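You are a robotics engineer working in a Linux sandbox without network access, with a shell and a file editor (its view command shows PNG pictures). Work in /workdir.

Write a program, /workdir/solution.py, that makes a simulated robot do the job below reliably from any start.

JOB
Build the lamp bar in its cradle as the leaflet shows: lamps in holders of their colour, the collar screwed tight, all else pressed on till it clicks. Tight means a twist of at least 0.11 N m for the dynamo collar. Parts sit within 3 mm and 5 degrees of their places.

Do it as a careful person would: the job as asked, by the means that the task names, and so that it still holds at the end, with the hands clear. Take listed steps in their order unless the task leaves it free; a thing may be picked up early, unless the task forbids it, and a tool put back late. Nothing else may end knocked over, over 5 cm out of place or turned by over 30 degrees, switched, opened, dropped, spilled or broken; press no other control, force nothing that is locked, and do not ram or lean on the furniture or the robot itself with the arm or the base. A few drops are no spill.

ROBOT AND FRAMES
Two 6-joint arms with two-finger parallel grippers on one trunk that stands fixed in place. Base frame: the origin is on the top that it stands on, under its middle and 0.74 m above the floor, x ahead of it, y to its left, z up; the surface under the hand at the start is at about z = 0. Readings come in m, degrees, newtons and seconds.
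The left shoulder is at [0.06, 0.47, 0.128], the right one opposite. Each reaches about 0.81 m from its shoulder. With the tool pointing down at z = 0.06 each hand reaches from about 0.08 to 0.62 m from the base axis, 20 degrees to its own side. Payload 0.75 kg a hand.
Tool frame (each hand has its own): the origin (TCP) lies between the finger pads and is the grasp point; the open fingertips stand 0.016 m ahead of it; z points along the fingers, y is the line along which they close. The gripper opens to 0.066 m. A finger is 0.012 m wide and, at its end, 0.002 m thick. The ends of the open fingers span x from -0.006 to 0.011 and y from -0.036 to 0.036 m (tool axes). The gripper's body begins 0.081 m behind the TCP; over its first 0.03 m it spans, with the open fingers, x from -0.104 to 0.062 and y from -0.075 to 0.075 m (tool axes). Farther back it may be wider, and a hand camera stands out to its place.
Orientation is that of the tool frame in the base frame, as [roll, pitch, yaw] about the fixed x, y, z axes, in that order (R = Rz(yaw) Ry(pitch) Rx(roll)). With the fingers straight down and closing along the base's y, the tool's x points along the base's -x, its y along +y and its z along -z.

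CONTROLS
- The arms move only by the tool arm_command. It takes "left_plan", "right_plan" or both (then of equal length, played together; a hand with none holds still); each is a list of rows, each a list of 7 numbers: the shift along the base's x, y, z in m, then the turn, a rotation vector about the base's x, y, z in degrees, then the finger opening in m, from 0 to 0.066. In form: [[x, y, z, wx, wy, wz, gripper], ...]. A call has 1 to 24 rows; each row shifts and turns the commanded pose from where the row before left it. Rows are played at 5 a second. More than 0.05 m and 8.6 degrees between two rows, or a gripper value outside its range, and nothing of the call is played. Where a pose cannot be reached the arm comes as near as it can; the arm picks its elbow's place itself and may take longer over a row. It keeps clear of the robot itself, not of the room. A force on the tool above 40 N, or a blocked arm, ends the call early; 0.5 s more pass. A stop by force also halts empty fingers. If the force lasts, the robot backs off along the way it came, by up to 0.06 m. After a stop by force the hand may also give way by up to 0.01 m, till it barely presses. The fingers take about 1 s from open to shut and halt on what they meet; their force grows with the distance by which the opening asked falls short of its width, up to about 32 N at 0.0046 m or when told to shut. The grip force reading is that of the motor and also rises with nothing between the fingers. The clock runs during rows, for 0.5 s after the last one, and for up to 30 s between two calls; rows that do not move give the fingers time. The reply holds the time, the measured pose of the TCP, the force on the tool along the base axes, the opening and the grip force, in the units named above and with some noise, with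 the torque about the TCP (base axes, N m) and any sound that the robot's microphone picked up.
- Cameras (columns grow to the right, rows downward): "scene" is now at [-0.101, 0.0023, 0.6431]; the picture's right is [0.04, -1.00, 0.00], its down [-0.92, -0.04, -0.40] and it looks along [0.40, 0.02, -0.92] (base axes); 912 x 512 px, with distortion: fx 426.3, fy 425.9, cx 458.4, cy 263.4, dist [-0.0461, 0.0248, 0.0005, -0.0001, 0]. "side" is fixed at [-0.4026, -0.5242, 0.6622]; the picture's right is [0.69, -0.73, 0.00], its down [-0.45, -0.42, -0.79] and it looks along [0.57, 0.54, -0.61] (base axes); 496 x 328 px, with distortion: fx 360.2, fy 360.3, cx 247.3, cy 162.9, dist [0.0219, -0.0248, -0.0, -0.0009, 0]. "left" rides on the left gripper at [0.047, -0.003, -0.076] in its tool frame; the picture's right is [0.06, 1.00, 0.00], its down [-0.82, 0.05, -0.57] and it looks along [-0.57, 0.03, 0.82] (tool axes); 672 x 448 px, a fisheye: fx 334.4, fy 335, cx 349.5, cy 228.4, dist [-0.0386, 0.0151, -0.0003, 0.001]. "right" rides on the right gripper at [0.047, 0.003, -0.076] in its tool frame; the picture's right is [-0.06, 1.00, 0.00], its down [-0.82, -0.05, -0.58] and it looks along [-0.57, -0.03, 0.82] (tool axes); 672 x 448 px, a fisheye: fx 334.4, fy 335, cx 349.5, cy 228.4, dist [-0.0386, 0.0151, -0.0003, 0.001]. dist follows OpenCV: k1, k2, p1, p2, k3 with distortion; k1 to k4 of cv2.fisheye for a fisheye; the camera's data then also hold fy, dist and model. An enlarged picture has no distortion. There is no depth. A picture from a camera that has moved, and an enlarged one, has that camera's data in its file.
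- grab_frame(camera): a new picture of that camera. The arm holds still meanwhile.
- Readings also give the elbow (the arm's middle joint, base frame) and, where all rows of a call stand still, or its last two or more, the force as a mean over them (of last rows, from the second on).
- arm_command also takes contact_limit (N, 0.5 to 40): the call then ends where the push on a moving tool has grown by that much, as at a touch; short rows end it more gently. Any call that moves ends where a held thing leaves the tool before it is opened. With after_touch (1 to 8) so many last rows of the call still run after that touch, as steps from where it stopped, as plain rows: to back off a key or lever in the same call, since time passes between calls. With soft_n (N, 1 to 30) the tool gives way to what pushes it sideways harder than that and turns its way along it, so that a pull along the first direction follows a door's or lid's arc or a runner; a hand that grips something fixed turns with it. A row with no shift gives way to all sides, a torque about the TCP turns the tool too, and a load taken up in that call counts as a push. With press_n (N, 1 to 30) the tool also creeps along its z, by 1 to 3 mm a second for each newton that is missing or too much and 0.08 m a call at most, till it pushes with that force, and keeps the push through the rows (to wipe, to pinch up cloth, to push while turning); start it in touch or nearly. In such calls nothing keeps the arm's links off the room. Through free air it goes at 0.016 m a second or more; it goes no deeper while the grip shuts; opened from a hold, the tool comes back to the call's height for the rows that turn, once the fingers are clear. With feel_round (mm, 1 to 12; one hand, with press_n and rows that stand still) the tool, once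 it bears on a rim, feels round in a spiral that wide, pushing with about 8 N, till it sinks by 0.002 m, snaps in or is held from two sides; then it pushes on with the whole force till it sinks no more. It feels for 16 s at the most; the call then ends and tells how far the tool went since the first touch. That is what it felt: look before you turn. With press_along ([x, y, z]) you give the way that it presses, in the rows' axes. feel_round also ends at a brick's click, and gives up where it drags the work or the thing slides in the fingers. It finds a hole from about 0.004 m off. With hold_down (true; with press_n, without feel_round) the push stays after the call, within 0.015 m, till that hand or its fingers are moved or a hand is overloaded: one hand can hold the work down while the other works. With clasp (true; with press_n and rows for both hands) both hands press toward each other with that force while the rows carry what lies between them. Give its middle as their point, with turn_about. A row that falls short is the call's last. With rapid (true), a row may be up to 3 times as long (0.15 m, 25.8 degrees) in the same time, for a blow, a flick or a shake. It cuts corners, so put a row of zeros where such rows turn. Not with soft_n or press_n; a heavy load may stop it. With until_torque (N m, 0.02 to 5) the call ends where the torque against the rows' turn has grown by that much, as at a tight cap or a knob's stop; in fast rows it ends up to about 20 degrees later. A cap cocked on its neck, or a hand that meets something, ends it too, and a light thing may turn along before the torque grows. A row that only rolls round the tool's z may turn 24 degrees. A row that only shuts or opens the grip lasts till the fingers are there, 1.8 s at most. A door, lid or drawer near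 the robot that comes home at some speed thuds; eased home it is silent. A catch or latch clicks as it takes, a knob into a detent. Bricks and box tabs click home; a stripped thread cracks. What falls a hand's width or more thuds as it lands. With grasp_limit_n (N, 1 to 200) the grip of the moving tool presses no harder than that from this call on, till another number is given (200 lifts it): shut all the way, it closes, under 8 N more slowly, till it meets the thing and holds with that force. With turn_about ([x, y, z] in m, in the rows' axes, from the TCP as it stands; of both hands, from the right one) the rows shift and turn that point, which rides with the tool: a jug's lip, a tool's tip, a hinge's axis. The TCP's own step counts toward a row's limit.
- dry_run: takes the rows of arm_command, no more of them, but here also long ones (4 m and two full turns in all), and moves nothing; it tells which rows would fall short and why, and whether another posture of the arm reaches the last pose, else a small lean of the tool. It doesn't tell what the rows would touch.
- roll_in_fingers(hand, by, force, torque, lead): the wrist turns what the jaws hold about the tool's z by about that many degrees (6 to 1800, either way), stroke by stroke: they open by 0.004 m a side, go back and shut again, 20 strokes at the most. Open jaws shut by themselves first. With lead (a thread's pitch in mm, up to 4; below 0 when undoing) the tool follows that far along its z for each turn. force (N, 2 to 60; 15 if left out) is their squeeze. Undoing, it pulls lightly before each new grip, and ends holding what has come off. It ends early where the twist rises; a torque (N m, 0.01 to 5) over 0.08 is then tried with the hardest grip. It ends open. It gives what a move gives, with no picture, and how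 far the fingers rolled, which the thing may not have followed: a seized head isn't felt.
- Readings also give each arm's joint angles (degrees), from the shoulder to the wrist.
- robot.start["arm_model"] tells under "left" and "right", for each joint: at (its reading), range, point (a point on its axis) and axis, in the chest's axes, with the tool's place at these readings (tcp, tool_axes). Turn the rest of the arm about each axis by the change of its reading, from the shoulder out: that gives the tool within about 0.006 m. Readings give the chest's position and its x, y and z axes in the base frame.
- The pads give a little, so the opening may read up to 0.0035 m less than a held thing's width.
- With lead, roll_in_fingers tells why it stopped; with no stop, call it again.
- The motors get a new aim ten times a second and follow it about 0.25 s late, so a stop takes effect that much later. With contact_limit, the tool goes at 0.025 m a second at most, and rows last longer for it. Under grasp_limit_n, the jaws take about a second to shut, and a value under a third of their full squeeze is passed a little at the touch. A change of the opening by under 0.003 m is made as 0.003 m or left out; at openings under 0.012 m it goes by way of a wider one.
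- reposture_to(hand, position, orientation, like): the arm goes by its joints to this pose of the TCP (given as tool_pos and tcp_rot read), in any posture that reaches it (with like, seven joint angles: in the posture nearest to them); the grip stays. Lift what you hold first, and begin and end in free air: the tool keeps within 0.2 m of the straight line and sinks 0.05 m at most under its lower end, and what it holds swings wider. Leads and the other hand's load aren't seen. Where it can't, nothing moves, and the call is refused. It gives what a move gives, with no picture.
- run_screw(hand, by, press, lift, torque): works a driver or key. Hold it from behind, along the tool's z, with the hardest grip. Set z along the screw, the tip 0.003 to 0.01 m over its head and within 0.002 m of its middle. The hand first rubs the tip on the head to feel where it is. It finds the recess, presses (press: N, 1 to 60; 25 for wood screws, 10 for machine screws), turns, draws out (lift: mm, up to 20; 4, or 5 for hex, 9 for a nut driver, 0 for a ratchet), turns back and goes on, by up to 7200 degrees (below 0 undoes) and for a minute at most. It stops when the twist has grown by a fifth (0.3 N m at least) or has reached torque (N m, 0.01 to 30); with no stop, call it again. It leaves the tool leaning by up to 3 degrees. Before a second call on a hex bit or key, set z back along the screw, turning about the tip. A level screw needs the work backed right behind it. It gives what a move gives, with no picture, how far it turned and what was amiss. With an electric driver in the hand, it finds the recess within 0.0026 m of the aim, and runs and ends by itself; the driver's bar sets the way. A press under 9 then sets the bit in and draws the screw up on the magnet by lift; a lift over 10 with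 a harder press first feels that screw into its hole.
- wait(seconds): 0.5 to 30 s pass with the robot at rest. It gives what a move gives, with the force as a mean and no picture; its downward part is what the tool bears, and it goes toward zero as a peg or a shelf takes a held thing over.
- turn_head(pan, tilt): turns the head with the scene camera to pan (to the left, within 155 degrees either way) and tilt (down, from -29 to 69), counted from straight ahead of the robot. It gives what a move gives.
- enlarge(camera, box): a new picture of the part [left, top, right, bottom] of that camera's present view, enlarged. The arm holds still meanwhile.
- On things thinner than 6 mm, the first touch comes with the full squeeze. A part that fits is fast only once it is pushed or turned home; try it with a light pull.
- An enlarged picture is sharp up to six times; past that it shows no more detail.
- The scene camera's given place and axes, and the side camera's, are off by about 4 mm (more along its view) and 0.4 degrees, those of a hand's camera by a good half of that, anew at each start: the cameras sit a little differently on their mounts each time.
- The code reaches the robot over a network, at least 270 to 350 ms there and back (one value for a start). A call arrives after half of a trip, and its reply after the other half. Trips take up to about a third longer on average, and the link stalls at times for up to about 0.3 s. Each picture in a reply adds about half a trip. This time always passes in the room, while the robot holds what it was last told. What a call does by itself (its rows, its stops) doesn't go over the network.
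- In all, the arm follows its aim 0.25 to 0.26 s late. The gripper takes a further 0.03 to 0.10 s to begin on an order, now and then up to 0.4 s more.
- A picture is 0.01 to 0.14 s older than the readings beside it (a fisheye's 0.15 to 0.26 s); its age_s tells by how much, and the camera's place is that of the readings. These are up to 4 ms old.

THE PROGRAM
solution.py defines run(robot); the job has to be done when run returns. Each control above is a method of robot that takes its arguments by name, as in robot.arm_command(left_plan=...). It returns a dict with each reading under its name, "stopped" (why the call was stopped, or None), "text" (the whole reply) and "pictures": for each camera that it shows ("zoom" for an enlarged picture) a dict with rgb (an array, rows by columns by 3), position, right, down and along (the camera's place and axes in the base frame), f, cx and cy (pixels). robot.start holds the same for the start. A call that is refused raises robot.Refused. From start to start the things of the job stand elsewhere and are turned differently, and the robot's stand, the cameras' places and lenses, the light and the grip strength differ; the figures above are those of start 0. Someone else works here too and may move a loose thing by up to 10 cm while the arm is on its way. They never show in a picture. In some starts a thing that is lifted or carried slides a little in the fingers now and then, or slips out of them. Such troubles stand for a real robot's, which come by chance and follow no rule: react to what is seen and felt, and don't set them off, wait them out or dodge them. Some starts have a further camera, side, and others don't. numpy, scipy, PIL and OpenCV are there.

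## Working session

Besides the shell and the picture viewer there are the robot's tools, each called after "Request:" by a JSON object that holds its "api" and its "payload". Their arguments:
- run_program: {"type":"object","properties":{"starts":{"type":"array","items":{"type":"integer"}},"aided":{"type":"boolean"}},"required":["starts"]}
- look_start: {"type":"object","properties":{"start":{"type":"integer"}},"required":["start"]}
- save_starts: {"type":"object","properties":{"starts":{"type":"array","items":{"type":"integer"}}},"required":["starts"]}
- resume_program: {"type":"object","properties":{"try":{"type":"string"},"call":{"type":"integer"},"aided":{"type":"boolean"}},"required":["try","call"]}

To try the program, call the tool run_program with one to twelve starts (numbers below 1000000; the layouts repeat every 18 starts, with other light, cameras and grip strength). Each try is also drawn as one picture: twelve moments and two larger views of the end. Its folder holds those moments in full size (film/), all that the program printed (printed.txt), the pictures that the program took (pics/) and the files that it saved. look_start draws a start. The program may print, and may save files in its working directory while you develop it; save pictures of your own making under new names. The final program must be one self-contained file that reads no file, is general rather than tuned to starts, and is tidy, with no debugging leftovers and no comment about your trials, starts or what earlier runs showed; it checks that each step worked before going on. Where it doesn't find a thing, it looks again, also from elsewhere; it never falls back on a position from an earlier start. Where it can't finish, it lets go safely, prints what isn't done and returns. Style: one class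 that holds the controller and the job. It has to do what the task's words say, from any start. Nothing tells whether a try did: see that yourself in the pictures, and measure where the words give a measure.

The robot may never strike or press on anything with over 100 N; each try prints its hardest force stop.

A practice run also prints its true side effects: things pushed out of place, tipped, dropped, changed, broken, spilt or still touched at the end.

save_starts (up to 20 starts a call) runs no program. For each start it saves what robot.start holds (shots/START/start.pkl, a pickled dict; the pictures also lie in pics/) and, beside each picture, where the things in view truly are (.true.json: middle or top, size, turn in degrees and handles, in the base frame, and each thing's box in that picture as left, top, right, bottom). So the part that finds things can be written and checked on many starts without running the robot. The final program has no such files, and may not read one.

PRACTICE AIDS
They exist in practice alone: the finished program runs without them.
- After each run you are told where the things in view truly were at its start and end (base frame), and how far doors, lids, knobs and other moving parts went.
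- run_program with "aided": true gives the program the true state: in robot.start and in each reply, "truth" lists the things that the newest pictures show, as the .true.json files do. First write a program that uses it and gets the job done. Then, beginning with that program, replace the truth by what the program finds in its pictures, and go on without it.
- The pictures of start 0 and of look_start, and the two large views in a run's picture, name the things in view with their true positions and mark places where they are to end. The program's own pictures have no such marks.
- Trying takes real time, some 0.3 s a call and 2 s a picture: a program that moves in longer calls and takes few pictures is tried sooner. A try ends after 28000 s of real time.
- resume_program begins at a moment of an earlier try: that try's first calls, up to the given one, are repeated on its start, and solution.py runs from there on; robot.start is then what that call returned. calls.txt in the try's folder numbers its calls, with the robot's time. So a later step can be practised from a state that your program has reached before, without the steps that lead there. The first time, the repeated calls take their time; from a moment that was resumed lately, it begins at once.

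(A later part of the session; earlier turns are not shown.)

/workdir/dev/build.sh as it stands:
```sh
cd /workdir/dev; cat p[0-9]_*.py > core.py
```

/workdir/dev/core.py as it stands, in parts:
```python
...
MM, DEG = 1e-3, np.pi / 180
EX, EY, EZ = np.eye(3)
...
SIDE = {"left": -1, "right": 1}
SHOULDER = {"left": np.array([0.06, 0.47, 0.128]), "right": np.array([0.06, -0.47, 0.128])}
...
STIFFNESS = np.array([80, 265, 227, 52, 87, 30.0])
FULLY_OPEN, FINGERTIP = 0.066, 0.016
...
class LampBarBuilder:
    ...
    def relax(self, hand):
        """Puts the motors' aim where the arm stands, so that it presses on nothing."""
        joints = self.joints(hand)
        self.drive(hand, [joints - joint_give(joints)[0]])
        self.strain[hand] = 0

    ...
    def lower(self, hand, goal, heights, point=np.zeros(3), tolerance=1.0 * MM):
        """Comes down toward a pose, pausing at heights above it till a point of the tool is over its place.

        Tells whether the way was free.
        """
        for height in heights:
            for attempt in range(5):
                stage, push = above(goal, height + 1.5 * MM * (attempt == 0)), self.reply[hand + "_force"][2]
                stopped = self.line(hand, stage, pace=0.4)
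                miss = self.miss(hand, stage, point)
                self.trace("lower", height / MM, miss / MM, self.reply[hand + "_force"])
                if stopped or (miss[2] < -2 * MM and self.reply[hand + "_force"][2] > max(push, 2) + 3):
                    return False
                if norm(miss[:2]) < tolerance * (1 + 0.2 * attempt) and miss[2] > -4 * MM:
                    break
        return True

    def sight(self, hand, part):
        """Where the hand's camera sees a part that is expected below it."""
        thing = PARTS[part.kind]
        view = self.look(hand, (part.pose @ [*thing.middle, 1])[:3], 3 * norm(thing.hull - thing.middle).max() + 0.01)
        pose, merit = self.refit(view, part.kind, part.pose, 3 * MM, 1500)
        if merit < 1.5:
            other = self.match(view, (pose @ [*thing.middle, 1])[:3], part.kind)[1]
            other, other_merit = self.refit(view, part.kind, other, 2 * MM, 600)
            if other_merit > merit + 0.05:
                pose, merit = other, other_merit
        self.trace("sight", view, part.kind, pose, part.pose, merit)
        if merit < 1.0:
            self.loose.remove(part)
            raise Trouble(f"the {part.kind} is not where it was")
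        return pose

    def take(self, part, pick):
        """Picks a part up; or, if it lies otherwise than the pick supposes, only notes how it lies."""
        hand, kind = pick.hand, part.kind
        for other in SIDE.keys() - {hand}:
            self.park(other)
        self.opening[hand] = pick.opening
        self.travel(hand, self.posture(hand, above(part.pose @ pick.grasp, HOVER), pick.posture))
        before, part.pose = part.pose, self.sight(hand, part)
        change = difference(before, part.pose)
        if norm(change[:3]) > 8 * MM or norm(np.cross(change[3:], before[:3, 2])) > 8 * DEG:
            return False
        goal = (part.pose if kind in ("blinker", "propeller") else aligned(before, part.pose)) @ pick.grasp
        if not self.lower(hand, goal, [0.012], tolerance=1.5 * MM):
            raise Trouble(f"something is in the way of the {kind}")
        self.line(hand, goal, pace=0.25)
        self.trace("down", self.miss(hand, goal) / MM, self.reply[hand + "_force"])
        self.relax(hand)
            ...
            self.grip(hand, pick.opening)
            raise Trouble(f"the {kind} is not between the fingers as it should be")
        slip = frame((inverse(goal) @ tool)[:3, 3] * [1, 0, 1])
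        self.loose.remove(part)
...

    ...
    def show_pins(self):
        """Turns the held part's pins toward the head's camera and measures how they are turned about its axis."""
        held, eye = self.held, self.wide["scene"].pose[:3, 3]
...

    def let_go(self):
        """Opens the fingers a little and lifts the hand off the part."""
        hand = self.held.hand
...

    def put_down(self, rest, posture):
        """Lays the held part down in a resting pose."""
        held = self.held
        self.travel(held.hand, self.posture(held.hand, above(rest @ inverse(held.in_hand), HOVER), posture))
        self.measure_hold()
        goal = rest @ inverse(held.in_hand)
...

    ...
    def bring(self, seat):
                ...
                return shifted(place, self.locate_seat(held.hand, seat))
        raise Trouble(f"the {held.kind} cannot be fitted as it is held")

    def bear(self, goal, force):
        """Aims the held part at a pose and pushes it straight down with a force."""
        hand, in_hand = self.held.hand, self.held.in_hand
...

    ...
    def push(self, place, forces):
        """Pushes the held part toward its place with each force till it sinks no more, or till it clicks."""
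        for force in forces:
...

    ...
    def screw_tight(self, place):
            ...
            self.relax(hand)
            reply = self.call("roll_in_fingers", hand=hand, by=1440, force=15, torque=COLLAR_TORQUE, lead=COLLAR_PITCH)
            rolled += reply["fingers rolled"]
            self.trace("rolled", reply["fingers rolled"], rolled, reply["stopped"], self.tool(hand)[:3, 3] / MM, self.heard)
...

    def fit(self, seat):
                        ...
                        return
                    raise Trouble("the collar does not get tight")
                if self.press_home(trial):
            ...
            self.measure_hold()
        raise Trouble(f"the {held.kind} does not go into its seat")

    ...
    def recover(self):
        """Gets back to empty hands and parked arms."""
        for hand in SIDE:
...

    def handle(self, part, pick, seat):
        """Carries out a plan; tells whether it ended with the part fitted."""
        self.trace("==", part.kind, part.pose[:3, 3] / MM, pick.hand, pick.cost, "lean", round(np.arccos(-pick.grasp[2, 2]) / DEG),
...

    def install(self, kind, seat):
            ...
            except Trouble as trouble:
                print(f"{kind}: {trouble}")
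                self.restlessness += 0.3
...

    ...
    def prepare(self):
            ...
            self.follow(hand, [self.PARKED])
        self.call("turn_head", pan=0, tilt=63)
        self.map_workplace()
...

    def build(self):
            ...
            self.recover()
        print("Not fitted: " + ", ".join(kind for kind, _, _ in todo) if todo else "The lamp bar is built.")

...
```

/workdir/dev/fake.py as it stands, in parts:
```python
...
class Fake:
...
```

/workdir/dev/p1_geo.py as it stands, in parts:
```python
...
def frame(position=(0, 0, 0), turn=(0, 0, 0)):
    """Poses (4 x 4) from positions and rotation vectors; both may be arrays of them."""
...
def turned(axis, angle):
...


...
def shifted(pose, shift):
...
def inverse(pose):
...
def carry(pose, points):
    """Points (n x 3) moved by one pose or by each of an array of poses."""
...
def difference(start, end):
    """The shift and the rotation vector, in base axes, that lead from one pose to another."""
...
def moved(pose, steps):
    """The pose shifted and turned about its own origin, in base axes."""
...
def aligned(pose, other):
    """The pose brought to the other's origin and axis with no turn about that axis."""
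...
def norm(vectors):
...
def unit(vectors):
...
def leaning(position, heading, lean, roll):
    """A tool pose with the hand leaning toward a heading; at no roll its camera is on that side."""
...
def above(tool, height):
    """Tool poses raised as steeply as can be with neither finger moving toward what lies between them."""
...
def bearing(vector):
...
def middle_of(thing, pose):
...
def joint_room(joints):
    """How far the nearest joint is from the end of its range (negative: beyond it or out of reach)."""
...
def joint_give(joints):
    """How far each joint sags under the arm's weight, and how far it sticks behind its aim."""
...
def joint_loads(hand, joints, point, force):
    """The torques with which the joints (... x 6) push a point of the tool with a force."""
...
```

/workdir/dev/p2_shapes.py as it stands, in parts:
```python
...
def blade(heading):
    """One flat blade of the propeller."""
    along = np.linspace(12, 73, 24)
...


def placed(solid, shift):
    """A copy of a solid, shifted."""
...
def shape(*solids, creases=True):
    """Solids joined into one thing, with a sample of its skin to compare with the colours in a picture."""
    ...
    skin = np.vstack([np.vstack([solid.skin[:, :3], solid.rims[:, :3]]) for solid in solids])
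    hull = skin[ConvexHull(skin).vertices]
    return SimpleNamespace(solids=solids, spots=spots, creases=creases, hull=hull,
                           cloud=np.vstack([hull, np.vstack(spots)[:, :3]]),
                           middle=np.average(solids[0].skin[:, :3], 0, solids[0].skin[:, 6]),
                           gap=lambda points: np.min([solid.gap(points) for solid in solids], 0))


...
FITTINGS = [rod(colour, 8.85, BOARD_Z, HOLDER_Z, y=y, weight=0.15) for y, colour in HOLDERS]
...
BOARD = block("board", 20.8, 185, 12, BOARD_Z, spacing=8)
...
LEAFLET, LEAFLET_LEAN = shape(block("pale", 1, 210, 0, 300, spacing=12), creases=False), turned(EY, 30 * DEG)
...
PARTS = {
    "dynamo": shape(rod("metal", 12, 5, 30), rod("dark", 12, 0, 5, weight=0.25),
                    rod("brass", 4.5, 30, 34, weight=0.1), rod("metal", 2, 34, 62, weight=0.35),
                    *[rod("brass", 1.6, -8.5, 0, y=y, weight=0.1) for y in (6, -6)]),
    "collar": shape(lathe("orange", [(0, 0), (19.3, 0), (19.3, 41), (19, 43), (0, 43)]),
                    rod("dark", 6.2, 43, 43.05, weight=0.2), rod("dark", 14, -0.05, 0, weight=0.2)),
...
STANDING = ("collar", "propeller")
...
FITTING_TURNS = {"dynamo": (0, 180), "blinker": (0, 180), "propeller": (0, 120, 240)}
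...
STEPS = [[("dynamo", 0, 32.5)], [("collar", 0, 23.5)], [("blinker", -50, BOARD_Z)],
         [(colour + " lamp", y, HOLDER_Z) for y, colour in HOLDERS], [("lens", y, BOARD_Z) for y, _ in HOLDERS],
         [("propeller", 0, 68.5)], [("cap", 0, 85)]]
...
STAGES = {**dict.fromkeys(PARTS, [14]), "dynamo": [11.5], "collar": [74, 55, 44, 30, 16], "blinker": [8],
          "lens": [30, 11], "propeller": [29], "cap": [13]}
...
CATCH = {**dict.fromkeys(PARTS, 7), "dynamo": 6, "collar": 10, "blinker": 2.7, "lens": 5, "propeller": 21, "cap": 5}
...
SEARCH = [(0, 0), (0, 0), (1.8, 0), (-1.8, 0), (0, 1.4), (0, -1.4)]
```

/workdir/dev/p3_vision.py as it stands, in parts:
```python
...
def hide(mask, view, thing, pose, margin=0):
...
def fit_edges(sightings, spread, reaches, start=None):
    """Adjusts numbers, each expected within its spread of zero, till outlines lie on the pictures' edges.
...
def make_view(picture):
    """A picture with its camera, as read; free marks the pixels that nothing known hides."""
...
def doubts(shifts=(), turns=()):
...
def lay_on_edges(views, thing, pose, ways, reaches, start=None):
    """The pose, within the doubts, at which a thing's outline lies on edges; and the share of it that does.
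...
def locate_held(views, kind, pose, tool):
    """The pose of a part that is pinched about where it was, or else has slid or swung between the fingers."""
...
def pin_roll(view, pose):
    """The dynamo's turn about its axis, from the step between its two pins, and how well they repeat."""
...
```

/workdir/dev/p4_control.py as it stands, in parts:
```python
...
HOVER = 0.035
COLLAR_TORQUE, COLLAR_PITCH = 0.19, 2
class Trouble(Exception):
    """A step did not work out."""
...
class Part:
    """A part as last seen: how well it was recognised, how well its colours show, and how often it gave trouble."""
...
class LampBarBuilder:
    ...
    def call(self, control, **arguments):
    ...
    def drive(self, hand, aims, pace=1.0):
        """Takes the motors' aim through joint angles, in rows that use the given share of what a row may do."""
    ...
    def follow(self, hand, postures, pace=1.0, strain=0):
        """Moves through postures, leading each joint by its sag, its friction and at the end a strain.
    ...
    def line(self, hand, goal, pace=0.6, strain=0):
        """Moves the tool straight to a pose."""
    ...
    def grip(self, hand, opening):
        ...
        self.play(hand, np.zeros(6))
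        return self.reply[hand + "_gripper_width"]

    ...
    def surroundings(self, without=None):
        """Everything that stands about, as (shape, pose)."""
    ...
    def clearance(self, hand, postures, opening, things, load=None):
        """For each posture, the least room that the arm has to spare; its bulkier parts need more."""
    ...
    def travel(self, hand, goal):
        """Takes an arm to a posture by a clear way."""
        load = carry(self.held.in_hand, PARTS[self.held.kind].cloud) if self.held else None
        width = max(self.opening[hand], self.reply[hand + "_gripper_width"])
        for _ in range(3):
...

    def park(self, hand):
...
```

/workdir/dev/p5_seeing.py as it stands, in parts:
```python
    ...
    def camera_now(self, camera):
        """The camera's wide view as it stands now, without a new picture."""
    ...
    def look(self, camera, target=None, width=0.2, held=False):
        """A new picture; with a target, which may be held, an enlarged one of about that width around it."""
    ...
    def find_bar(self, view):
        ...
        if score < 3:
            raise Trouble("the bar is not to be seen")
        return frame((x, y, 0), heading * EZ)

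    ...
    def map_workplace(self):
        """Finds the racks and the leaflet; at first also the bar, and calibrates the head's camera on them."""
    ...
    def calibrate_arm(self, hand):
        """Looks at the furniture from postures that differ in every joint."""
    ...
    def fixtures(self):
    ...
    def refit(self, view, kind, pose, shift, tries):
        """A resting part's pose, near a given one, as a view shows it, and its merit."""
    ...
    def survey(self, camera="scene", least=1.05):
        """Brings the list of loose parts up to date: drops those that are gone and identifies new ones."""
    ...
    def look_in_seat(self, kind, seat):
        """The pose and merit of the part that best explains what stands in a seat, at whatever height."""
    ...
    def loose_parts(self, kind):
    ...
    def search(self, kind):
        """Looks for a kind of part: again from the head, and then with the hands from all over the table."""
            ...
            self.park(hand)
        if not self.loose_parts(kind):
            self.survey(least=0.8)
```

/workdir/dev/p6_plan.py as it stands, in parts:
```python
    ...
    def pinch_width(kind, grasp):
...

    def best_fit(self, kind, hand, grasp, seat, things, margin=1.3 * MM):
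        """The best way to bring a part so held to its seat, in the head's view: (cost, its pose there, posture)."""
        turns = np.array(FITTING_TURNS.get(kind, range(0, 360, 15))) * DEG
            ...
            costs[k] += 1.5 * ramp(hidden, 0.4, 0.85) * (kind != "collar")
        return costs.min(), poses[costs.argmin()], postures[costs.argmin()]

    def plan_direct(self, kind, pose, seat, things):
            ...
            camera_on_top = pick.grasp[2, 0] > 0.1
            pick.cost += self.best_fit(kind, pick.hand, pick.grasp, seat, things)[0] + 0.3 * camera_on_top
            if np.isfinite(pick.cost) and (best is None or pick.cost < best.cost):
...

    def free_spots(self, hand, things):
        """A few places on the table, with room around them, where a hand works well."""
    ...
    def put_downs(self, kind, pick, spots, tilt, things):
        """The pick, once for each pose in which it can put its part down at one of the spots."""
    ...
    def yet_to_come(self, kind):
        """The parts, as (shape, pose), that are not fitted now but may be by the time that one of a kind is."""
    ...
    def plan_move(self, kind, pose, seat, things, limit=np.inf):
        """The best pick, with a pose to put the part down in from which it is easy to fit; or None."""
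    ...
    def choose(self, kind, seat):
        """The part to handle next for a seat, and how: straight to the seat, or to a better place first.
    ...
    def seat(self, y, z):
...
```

```bash
cd /workdir/dev; cat > p7_job.py <<'EOF'
    # ------------------------------------------------------------ handling a part

    def held_pose(self):
        return self.tool(self.held.hand) @ self.held.in_hand

    def relax(self, hand):
        """Puts the motors' aim where the arm stands, so that it presses on nothing."""
        joints = self.joints(hand)
        self.drive(hand, [joints - joint_give(joints)[0]], pace=0.4)
        self.strain[hand] = 0

    def rise(self, hand, height=HOVER):
        self.line(hand, above(self.tool(hand), height))

    def lower(self, hand, goal, heights, point=np.zeros(3), tolerance=0.9 * MM):
        """Comes down toward a pose, pausing at heights above it till a point of the tool is over its place.

        Tells whether the way was free.
        """
        for height in heights:
            for attempt in range(5):
                stage, push = above(goal, height + 1.5 * MM * (attempt == 0)), self.reply[hand + "_force"][2]
                stopped = self.line(hand, stage, pace=0.4)
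                miss = self.miss(hand, stage, point)
                self.trace("lower", height / MM, miss / MM, self.reply[hand + "_force"])
                if stopped or (miss[2] < -2 * MM and self.reply[hand + "_force"][2] > max(push, 2) + 3):
                    return False
                if norm(miss[:2]) < tolerance * (1 + 0.2 * attempt) and miss[2] > -4 * MM:
                    break
        return True

    def sight(self, hand, part):
        """Where the hand's camera sees a part that is expected below it."""
        thing = PARTS[part.kind]
        view = self.look(hand, middle_of(thing, part.pose), 3 * thing.radius + 0.01)
        pose, merit = self.refit(view, part.kind, part.pose, 3 * MM, 1500)
        if merit < 1.5:
            other = self.match(view, middle_of(thing, pose), part.kind)[1]
            other, other_merit = self.refit(view, part.kind, other, 2 * MM, 600)
            if other_merit > merit + 0.05:
                pose, merit = other, other_merit
        self.trace("sight", view, part.kind, pose, part.pose, merit)
        if merit < 1.0:
            self.loose.remove(part)
            raise Trouble(f"the {part.kind} is not where it was")
        return pose

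    def take(self, part, pick):
        """Picks a part up; or, if it lies otherwise than the pick supposes, only notes how it lies."""
        hand, kind, width = pick.hand, part.kind, self.pinch_width(part.kind, pick.grasp)
        for other in SIDE.keys() - {hand}:
            self.park(other)
        self.opening[hand] = pick.opening
        self.travel(hand, self.posture(hand, above(part.pose @ pick.grasp, HOVER), pick.posture))
        before, part.pose = part.pose, self.sight(hand, part)
        shift = middle_of(PARTS[kind], part.pose) - middle_of(PARTS[kind], before)
        if norm(shift) > 8 * MM or norm(part.pose[:3, 2] - before[:3, 2]) > 8 * DEG:
            return False
        goal = (part.pose if kind in ("blinker", "propeller") else aligned(before, part.pose)) @ pick.grasp
        if not self.lower(hand, goal, [0.012], tolerance=min(1.5 * MM, (pick.opening - width) / 5)):
            raise Trouble(f"something is in the way of the {kind}")
        self.line(hand, goal, pace=0.25)
        self.trace("down", self.miss(hand, goal) / MM, self.reply[hand + "_force"])
        self.relax(hand)
        shut, tool = self.grip(hand, 0), self.tool(hand)
        self.trace("shut", shut / MM, self.miss(hand, goal) / MM)
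        if abs(shut + 1.2 * MM - width) > 2.5 * MM:
            self.grip(hand, pick.opening)
            raise Trouble(f"the {kind} is not between the fingers as it should be")
        slip = frame((inverse(goal) @ tool)[:3, 3] * [1, 0, 1])
        self.loose.remove(part)
        self.held = SimpleNamespace(hand=hand, kind=kind, in_hand=inverse(goal @ slip) @ part.pose, width=shut)
        self.rise(hand)
        self.check_grip()
        return True

    def check_grip(self):
        held = self.held
        if self.reply[held.hand + "_gripper_width"] < held.width / 2:
            self.held = None
            raise Trouble(f"the {held.kind} slipped out of the fingers")

    def show_pins(self):
        """Turns the held part's pins toward the head's camera and measures how they are turned about its axis."""
        held, eye = self.held, self.wide["scene"].pose[:3, 3]
        spot = self.seat(0, 200)[:3, 3] + [0.02, -0.12 * SIDE[held.hand], 0]
        poses = (frame(spot) @ turned(EZ, bearing(spot - eye)) @ turned(EY, np.arccos(unit(spot - eye)[2]))
                 @ np.array([frame(turn=35 * DEG * way) @ turned(EZ, roll * DEG)
                             for way in circle(8) for roll in range(0, 360, 30)]))
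        postures = self.postures(held.hand, poses @ inverse(held.in_hand)).reshape(-1, 6)
        postures = postures[joint_room(postures) > 5 * DEG]
        postures = postures[self.clearance(held.hand, postures, 0.03, self.surroundings()) > 0.02]
        for posture in sorted(postures, key=lambda joints: norm(joints - self.joints(held.hand)))[:15:5]:
            self.travel(held.hand, posture)
            self.check_grip()
            pose = self.held_pose()
            view = self.look("scene", pose[:3, 3], 0.06)
            roll, match = pin_roll(view, pose)
            self.trace("pins", view, held.kind, pose @ turned(EZ, roll), pose, roll / DEG, match)
            if match > 0.6:
                held.in_hand = held.in_hand @ turned(EZ, roll)
                return
        raise Trouble("the pins are not to be seen")

    def let_go(self):
        """Opens the fingers a little and lifts the hand off the part."""
        hand = self.held.hand
        self.relax(hand)
        self.grip(hand, self.held.width + 0.009)
        self.held = None
        self.rise(hand)

    def put_down(self, rest, posture):
        """Lays the held part down in a resting pose, and gives the pose in which it is left."""
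        hand, tool = self.held.hand, rest @ inverse(self.held.in_hand)
        self.travel(hand, self.posture(hand, above(tool, HOVER), posture))
        self.check_grip()
        self.heard = ""
        self.lower(hand, tool, [0.006], tolerance=3 * MM)
        self.push(rest, [1])
        left = shifted(rest, (self.held_pose() - rest)[:3, 3] * [1, 1, 0])
        self.let_go()
        return left

    # ------------------------------------------------------------ fitting a part

    def locate_seat(self, view, seat, spread):
        """How far off a view shows a seat, going by the board and all that stands on it nearby."""
        bar, view = self.furniture["bar"], SimpleNamespace(**{**vars(view), "free": view.free.copy()})
        hide(view.free, view, PARTS[self.held.kind], self.held_pose(), 3 * view.grain)
        near = [placed(solid, (inverse(bar) @ part.pose)[:3, 3]) for part in self.fitted
                for solid in PARTS[part.kind].solids if norm(part.pose[:2, 3] - seat[:2, 3]) < 0.1]
        thing = shape(BOARD, *FITTINGS, *near)

        def sightings(steps):
            return [(view, inverse(view.pose) @ moved(seat, steps) @ inverse(seat) @ bar, thing)]

        steps, _, share = fit_edges(sightings, np.multiply(spread, [MM] * 3 + [DEG] * 3), (8, 6, 4, 3, 2, 2))
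        self.trace("seat", view, thing, moved(seat, steps) @ inverse(seat) @ bar, seat, steps / ([MM] * 3 + [DEG] * 3), share)
        return steps[:3] * (share > 0.2)

    def measure_hold(self, seat):
        """Measures, with the hand's camera and the head's, how the held part sits in the fingers.

        Gives the shift from where the arm's readings put the seat to where it is seen.
        """
        held, thing = self.held, PARTS[self.held.kind]
        tool, pose, width = self.tool(held.hand), self.held_pose(), np.clip(2.5 * thing.radius, 0.07, 0.12)
        close, far = [self.look(camera, middle_of(thing, pose), width, held=True) for camera in (held.hand, "scene")]
        offset = self.locate_seat(self.look(held.hand), seat, [1.2, 1.2, 1.2, 0.5, 0.5, 0.5])
        far.pose = shifted(far.pose, offset - self.locate_seat(far, seat, [0.8, 0.6, 0.2, 0.02, 0.02, 0.2]))
        far.slack = MM * tool[:3, 1]
        found = locate_held([close, far], held.kind, pose, tool)
        held.in_hand = inverse(tool) @ found
        aside = lay_on_edges([far], thing, found, doubts([1.7 * far.slack]), (5, 4, 3, 2))[0]
        self.trace("hold", close, held.kind, found, pose, (aside - found)[:3, 3] / MM)
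        self.trace("hold2", far, held.kind, aside, pose, offset)
        return offset - (aside - found)[:3, 3]

    def bring(self, seat):
        """Holds the part over its seat; gives the pose that it is to have there, by this arm's readings."""
        held = self.held
        for _ in range(3):
            before = held.in_hand
            costs, places, postures = self.fits(held.kind, held.hand, inverse(before), seat, self.surroundings(), -MM)
            best = np.argmin(costs + 0.1 * norm(postures - self.joints(held.hand)))
            self.trace("bring", costs[best], postures[best] / DEG)
            if not np.isfinite(costs[best]):
                break
            hover = above(places[best] @ inverse(before), (STAGES[held.kind][0] + 11) * MM)
            self.travel(held.hand, self.posture(held.hand, hover, postures[best]))
            self.check_grip()
            offset = self.measure_hold(seat)
            change = difference(before, held.in_hand)
            if norm(change[:3]) < 5 * MM and norm(change[3:]) < 6 * DEG:
                return shifted(places[best], offset)
        raise Trouble(f"the {held.kind} cannot be fitted as it is held")

    def bear(self, goal, force):
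        """Aims the held part at a pose and pushes it straight down with a force."""
        hand, in_hand = self.held.hand, self.held.in_hand
        strain = joint_loads(hand, self.joints(hand), in_hand[:3, 3], -force * EZ) / STIFFNESS
        self.line(hand, goal @ inverse(in_hand), pace=0.15, strain=strain)
        self.trace("bear", force, self.held_pose()[2, 3] / MM, difference(goal, self.held_pose()) / ([MM] * 3 + [DEG] * 3),
                   self.reply[hand + "_force"], self.reply[hand + "_gripper_width"] / MM, self.heard)
        self.check_grip()

    def height_over(self, place):
        return self.held_pose()[2, 3] - place[2, 3]

    def push(self, place, forces):
        """Pushes the held part toward its place with each force till it sinks no more, or till it clicks."""
        for force in forces:
            for _ in range(12):
                height = self.height_over(place)
                if "snap" in self.heard or height < -5 * MM:
                    return
                self.bear(shifted(place, max(height - 4 * MM, -2 * MM) * EZ), force)
                if self.height_over(place) > height - 2 * MM:
                    break

    def enter(self, place):
        """Lowers the held part, pushing harder only while it sinks; tells whether it has found its way in."""
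        held = self.held
        self.lower(held.hand, place @ inverse(held.in_hand), np.array(STAGES[held.kind]) * MM, held.in_hand[:3, 3])
        for force in 1, 4, 8:
            height = self.height_over(place)
            self.push(place, [force])
            if "snap" in self.heard or self.height_over(place) < CATCH[held.kind] * MM:
                return True
            if self.height_over(place) > height - 0.3 * MM:
                break
        return False

    def press_home(self, place):
        """Pushes ever harder, and at last rocks a part with pins or a shaft; tells whether it clicked."""
        self.push(place, [7, 12, 17, 23, 29])
        if self.held.kind in FITTING_TURNS:
            closing = self.tool(self.held.hand)[:3, 1]
            for axis, sign in product([EZ, closing, np.cross(EZ, closing)], (1, -1)):
                self.push(moved(place, np.append(np.zeros(3), sign * 3 * DEG * axis)), [31])
        return "snap" in self.heard

    def fit(self, seat):
        """Sets the held part into its seat till it clicks, or the collar onto its thread, and lets go."""
        held = self.held
        if held.kind == "dynamo":
            self.show_pins()
        for along, across in SEARCH:
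            place, self.heard = self.bring(seat), ""
            sight = unit((place[:3, 3] - self.camera_now(held.hand).pose[:3, 3]) * [1, 1, 0])
            trial = shifted(place, (along * sight + across * np.cross(EZ, sight)) * MM)
            self.trace("try", along, across, sight)
            if self.enter(trial) and (held.kind == "collar" or self.press_home(trial)):
                self.trace("seated", difference(place, self.held_pose()) / ([MM] * 3 + [DEG] * 3), sight)
                return self.let_go()
            self.relax(held.hand)
            self.rise(held.hand, (STAGES[held.kind][0] + 11) * MM - self.height_over(place))
            self.check_grip()
        raise Trouble(f"the {held.kind} does not go into its seat")

    def roll_collar(self, hand, seat, by):
        """Takes the collar afresh from above and rolls it; tells whether it held the torque at once."""
        over = self.posture(hand, leaning(seat[:3, 3] + 0.075 * EZ, 0, 0, 0), self.PARKED)
        self.opening[hand] = 0.056
        self.travel(hand, np.append(over[:5], -SIDE[hand] * np.sign(by) * 150 * DEG))
        goal = leaning(seat[:3, 3] + 0.046 * EZ, bearing(self.tool(hand)[:3, 0]), 0, 0)
        self.lower(hand, goal, [0.016, 0], tolerance=1.5 * MM)
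        self.relax(hand)
        reply = self.call("roll_in_fingers", hand=hand, by=by, force=15, torque=COLLAR_TORQUE,
                          lead=COLLAR_PITCH * int(np.sign(by)))
        self.trace("rolled", reply["fingers rolled"], reply["stopped"], self.tool(hand)[:3, 3] / MM, self.heard)
        self.aim[hand] = self.joints(hand) - joint_give(self.joints(hand))[0]
        self.opening[hand], tool = FULLY_OPEN, self.tool(hand)
        self.line(hand, shifted(tool, seat[:3, 3] + 0.075 * EZ - tool[:3, 3]))
        return "twist" in str(reply["stopped"]) and reply["fingers rolled"] < 30

    def screw_tight(self, hand, seat):
        """Screws the collar down; if it gets tight short of its seat, it is backed off and tried again."""
        for _ in range(14):
            if self.roll_collar(hand, seat, 1440):
                self.park(hand)
                pose = self.look_in_seat("collar", seat)[0]
                if pose[2, 3] - seat[2, 3] < 3 * MM:
                    return
                self.roll_collar(hand, seat, -400)
        raise Trouble("the collar does not get tight")

    # ------------------------------------------------------------ the job

    def set_aside(self):
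        """Puts the held part down on a free spot, as nearly at rest as its hold allows."""
        held, things = self.held, self.surroundings()
        pick = SimpleNamespace(cost=0, hand=held.hand, grasp=inverse(held.in_hand))
        spots = self.free_spots(held.hand, things)
        for tilt in np.array([0] * (held.kind in STANDING) + [90, 65, 115, 40, 20]) * DEG:
            options = self.put_downs(held.kind, pick, spots, tilt, things)
            if options:
                best = min(options, key=lambda option: option.cost + self.restlessness * self.chance.random())
                return self.put_down(best.rest, best.rest_posture)
        rest = leaning(spots[0], bearing(SHOULDER[held.hand] - spots[0]), 0, 0) @ held.in_hand
        return self.put_down(shifted(rest, -carry(rest, PARTS[held.kind].hull)[:, 2].min() * EZ), self.PARKED)

    def recover(self):
        """Gets back to empty hands and parked arms."""
        for hand in SIDE:
            if self.tool(hand)[2, 3] < 0.13:
                with suppress(Trouble):
                    self.relax(hand)
                    self.rise(hand)
        for _ in range(4):
            with suppress(Trouble):
                if self.held:
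                    self.check_grip()
                    self.set_aside()
        for hand in SIDE:
            try:
                self.park(hand)
            except Trouble:
                with suppress(Trouble):
                    self.rise(hand, 0.12)
                self.follow(hand, [self.PARKED])

    def start_over(self, kind, seat, trouble):
        """After a trouble: empties the hands and looks at everything again, also into the seat."""
        print(f"{kind}: {trouble}")
        self.restlessness += 0.3
        self.recover()
        self.map_workplace()
        pose, merit = self.look_in_seat(kind, seat)
        self.loose = [part for part in self.loose if norm(part.pose[:2, 3] - seat[:2, 3]) > 6 * MM]
        if merit > 1.25:
            self.loose.append(Part(kind, pose, merit, shows=0))
        self.survey()

    def handle(self, part, pick, seat):
        """Carries out a plan; tells whether it ended with the part fitted."""
        self.trace("==", part.kind, part.pose[:3, 3] / MM, pick.hand, pick.cost, "lean", round(np.arccos(-pick.grasp[2, 2]) / DEG),
                   "cam", ["side", "top"][int(pick.grasp[2, 0] > 0)], round((pick.opening - self.pinch_width(part.kind, pick.grasp)) / MM),
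                   "endwise" * int(abs(pick.grasp[2, 1]) > 0.7), pick.rest is not None and pick.rest[:3, 3] / MM)
        part.failures += 1
        if not self.take(part, pick):
            part.failures -= 0.7
        elif pick.rest is not None:
            self.loose.append(Part(part.kind, self.put_down(pick.rest, pick.rest_posture)))
        else:
            self.fit(seat)
            self.fitted.append(Part(part.kind, seat))
            return True
        return False

    def install(self, kind, seat):
        """Fits a part of a kind in a seat, beginning anew when something goes wrong."""
        self.restlessness = 0
        for _ in range(16):
            if not self.loose_parts(kind):
                self.search(kind)
            try:
                part, pick = self.choose(kind, seat)
                if self.handle(part, pick, seat):
                    break
            except Trouble as trouble:
                self.start_over(kind, seat, trouble)
        else:
            raise Trouble(f"the {kind} could not be fitted")
        if kind == "collar":
            self.screw_tight(pick.hand, seat)

    def clear_the_way(self):
        """Moves parts away from the bar that would be hard to take once the earlier ones stand on it."""
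        bar, seats = self.furniture["bar"], {kind: self.seat(y, z) for step in STEPS for kind, y, z in step}
        for part in sorted(self.loose, key=lambda part: norm(part.pose[:3, 3] - bar[:3, 3])):
            if part not in self.loose or part.kind == "dynamo" or abs((inverse(bar) @ part.pose)[0, 3]) > 0.12:
                continue
            later = self.fixtures() + [(LEAFLET, self.leaflet)] + self.yet_to_come(part.kind)
            picks = self.picks(part.kind, part.pose, later, to_fit=False)
            if len(picks) < 6 or picks[0].cost > 2.2:
                try:
                    pick = self.plan_move(part.kind, part.pose, seats[part.kind], self.surroundings(without=part))
                    if pick:
                        self.handle(part, pick, None)
                except Trouble as trouble:
                    self.start_over(part.kind, seats[part.kind], trouble)

    def prepare(self):
        """Gets the arms out of the way, finds everything and calibrates the arms."""
        for hand in SIDE:
            self.follow(hand, [self.PARKED])
        for pan, tilt in (0, 63), (0, 54), (20, 63), (-20, 63):
            if not self.furniture:
                self.call("turn_head", pan=pan, tilt=tilt)
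                with suppress(Trouble):
                    self.map_workplace()
        if not self.furniture:
            raise Trouble("the bar is not to be seen")
        self.survey()
        for hand in SIDE:
            self.calibrate_arm(hand)
        self.clear_the_way()

    def build(self):
        todo = [place for step in STEPS for place in step]
        try:
            self.prepare()
            while todo:
                self.install(todo[0][0], self.seat(*todo[0][1:]))
                todo.pop(0)
        except Trouble as trouble:
            print(f"Stopping: {trouble}")
        if self.furniture:
            self.recover()
        print("Not done: " + ", ".join(kind for kind, _, _ in todo) if todo else "The lamp bar is built.")

    def trace(self, *args):
        pass


def run(robot):
    LampBarBuilder(robot).build()
EOF
python - <<'EOF'
s=open('p6_plan.py').read()
s=s.replace('''    def best_fit(self, kind, hand, grasp, seat, things, margin=1.3 * MM):
        """The best way to bring a part so held to its seat, in the head's view: (cost, its pose there, posture)."""''','''    def fits(self, kind, hand, grasp, seat, things, margin=1.3 * MM):
        """Ways to bring a part so held to its seat, best in the head's view: costs, its poses there, postures."""''')
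s=s.replace("        return costs.min(), poses[costs.argmin()], postures[costs.argmin()]","        return costs, poses, postures")
s=s.replace("pick.cost += self.best_fit(kind, pick.hand, pick.grasp, seat, things)[0] + 0.3","pick.cost += self.fits(kind, pick.hand, pick.grasp, seat, things)[0].min() + 0.3")
open('p6_plan.py','w').write(s)
s=open('p2_shapes.py').read()
s=s.replace('''    hull = skin[ConvexHull(skin).vertices]
    return SimpleNamespace(solids=solids, spots=spots, creases=creases, hull=hull,
                           cloud=np.vstack([hull, np.vstack(spots)[:, :3]]),
                           middle=np.average(solids[0].skin[:, :3], 0, solids[0].skin[:, 6]),
''','''    hull, middle = skin[ConvexHull(skin).vertices], np.average(solids[0].skin[:, :3], 0, solids[0].skin[:, 6])
    return SimpleNamespace(solids=solids, spots=spots, creases=creases, hull=hull, middle=middle,
                           radius=norm(hull - middle).max(), cloud=np.vstack([hull, np.vstack(spots)[:, :3]]),
''')
open('p2_shapes.py','w').write(s)
s=open('p4_control.py').read()
s=s.replace('''        load = carry(self.held.in_hand, PARTS[self.held.kind].cloud) if self.held else None
''','''        held = self.held
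        load = carry(held.in_hand, PARTS[held.kind].cloud) if held and held.hand == hand else None
''')
open('p4_control.py','w').write(s)
s=open('p5_seeing.py').read()
s=s.replace('''        if not self.loose_parts(kind):
            self.survey(least=0.8)
''','''        if not self.loose_parts(kind):
            self.survey(least=0.8)
        if not self.loose_parts(kind):
            raise Trouble(f"no {kind} is to be found")
''')
open('p5_seeing.py','w').write(s)
EOF
sh build.sh; cat > t8.py <<'EOF'
from fake import *
import sys
np.set_printoptions(precision=1,suppress=True,linewidth=170)
def builder(n):
    F=Fake(n); b=LampBarBuilder(F); b.furniture,b.leaflet,L=pickle.load(open(f'lay{n}.pkl','rb')); b.wide['scene']=make_view(F.wide)
    b.loose=[Part(p.kind,p.pose,p.merit) for p in L if p.merit>1.05]; return b
if __name__=='__main__':
  for n in map(int,sys.argv[1:]):
    b=builder(n); t=time.time(); out=[]
    def handle(part,pick,seat):
        ex=round((pick.opening-b.pinch_width(part.kind,pick.grasp))/MM)
        out.append('%s%s%s%s%s%.1f'%(part.kind[:3],pick.hand[0].upper(),'m' if pick.rest is not None else 'st'[int(pick.grasp[2,0]>0.1)],'E'*int(abs(pick.grasp[2,1])>.7),{16:'',9:"'",5:'"'}[ex],pick.cost)); b.loose.remove(part)
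        if pick.rest is not None: b.loose.append(Part(part.kind,pick.rest)); return False
        b.fitted.append(Part(part.kind,seat)); return True
    b.handle=handle; b.clear_the_way(); out.append('|')
    for k,y,z in sum(STEPS,[]):
        try:
            for i in range(4):
                if handle(*b.choose(k,b.seat(y,z)),b.seat(y,z)): break
            else: out.append('LOOP')
        except Trouble as e: out.append('FAIL '+k); print([p.pose[:3,2:].T*1000 for p in b.loose_parts(k)])
    print(n,'%ds'%(time.time()-t),' '.join(out),flush=True)
EOF
export OMP_NUM_THREADS=1 OPENBLAS_NUM_THREADS=1; (timeout 560 python t8.py 3 5 6 > /tmp/a.txt 2>&1 &) ; timeout 560 python t8.py 7 9 16 > /tmp/b.txt 2>&1; sleep 10; cat /tmp/a.txt /tmp/b.txt | cut -c1-400 | head -80
```

```text
3 84s | dynRs0.9 colRs1.0 bliRs3.0 yelLs1.3 greLs1.4 redLs1.4 yelRs1.6 greLm2.6 greRs1.4 redLs1.9 lenLs0.9 lenLs0.7 lenLs'1.6 lenRm2.0 lenRs0.9 lenLm1.9 lenRt0.9 lenLmE3.5 lenRs0.8 proRs2.2 capRs1.7
5 103s | dynLm"4.3 dynLt0.9 colRs1.0 bliRs"2.8 yelLs1.6 greLm2.4 greLs1.3 redLs1.3 yelLt'3.1 greLm'3.2 greRs1.6 redLm2.6 redRs1.6 lenLs1.0 lenLt'1.4 lenLs1.7 lenRt1.1 lenLm2.0 lenRt0.9 lenLmE3.2 lenRs0.7 proRs2.1 capRt1.9
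7 60s | dynRt1.3 colRs1.1 bliRs3.0 yelRt2.3 greLs1.7 redLs1.7 yelLm4.2 yelRs1.4 greRm3.0 greRs1.4 redLs2.2 lenLs0.9 lenLs0.7 lenLs0.7 lenLt1.9 lenLt'3.0 lenLmE3.4 lenRs0.7 proRs2.3 capRs1.5
9 80s | dynLt'1.7 colRs1.2 bliRs2.8 yelLs1.8 greLm2.4 greLs1.3 redLs1.4 yelLm'4.9 yelRs1.6 greLm2.6 greRs1.4 redLt2.6 lenLs0.8 lenLs'1.3 lenLs0.6 lenLt2.0 lenLm1.8 lenRt0.9 lenLm1.9 lenRs0.8 proRs2.3 capLm3.6 capRs1.4
16 92s yelLm"4.6 | dynRs0.7 colRs0.4 bliRm3.1 bliRs1.7 yelLs1.5 greLs1.3 redLs1.3 yelLm2.7 yelRs1.5 greRm2.4 greRs1.2 redLmE4.6 redRs1.2 lenLs1.0 lenLs0.8 lenLs0.8 lenLm1.9 lenRt1.0 lenRs'2.8 lenLm'3.1 lenRs0.8 proRs1.5 capRt2.0
```

```bash
cd /workdir; ls; cd dev; wc -l p[0-9]_*.py core.py exp.py; cat /tmp/a.txt | tail -30
```

```text
dev
dev_bak_031
pics
runs
shots
solution.py
start0
   226 p1_geo.py
   186 p2_shapes.py
   289 p3_vision.py
   231 p4_control.py
   356 p5_seeing.py
   200 p6_plan.py
   399 p7_job.py
  1887 core.py
   111 exp.py
  3885 total
3 84s | dynRs0.9 colRs1.0 bliRs3.0 yelLs1.3 greLs1.4 redLs1.4 yelRs1.6 greLm2.6 greRs1.4 redLs1.9 lenLs0.9 lenLs0.7 lenLs'1.6 lenRm2.0 lenRs0.9 lenLm1.9 lenRt0.9 lenLmE3.5 lenRs0.8 proRs2.2 capRs1.7
5 103s | dynLm"4.3 dynLt0.9 colRs1.0 bliRs"2.8 yelLs1.6 greLm2.4 greLs1.3 redLs1.3 yelLt'3.1 greLm'3.2 greRs1.6 redLm2.6 redRs1.6 lenLs1.0 lenLt'1.4 lenLs1.7 lenRt1.1 lenLm2.0 lenRt0.9 lenLmE3.2 lenRs0.7 proRs2.1 capRt1.9
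6 69s | dynRm1.9 dynRt0.9 colRs0.4 bliRs'2.7 yelLs1.2 greLs1.2 redLs1.5 yelRm3.7 yelRs1.5 greLs3.0 redLm3.3 redLs2.2 lenLs0.8 lenLs0.8 lenLs0.7 lenLm2.6 lenRs1.0 lenLm2.6 lenRs0.9 lenRm'3.3 lenRt0.9 proRs1.5 capRm'3.3 capRs1.6
```

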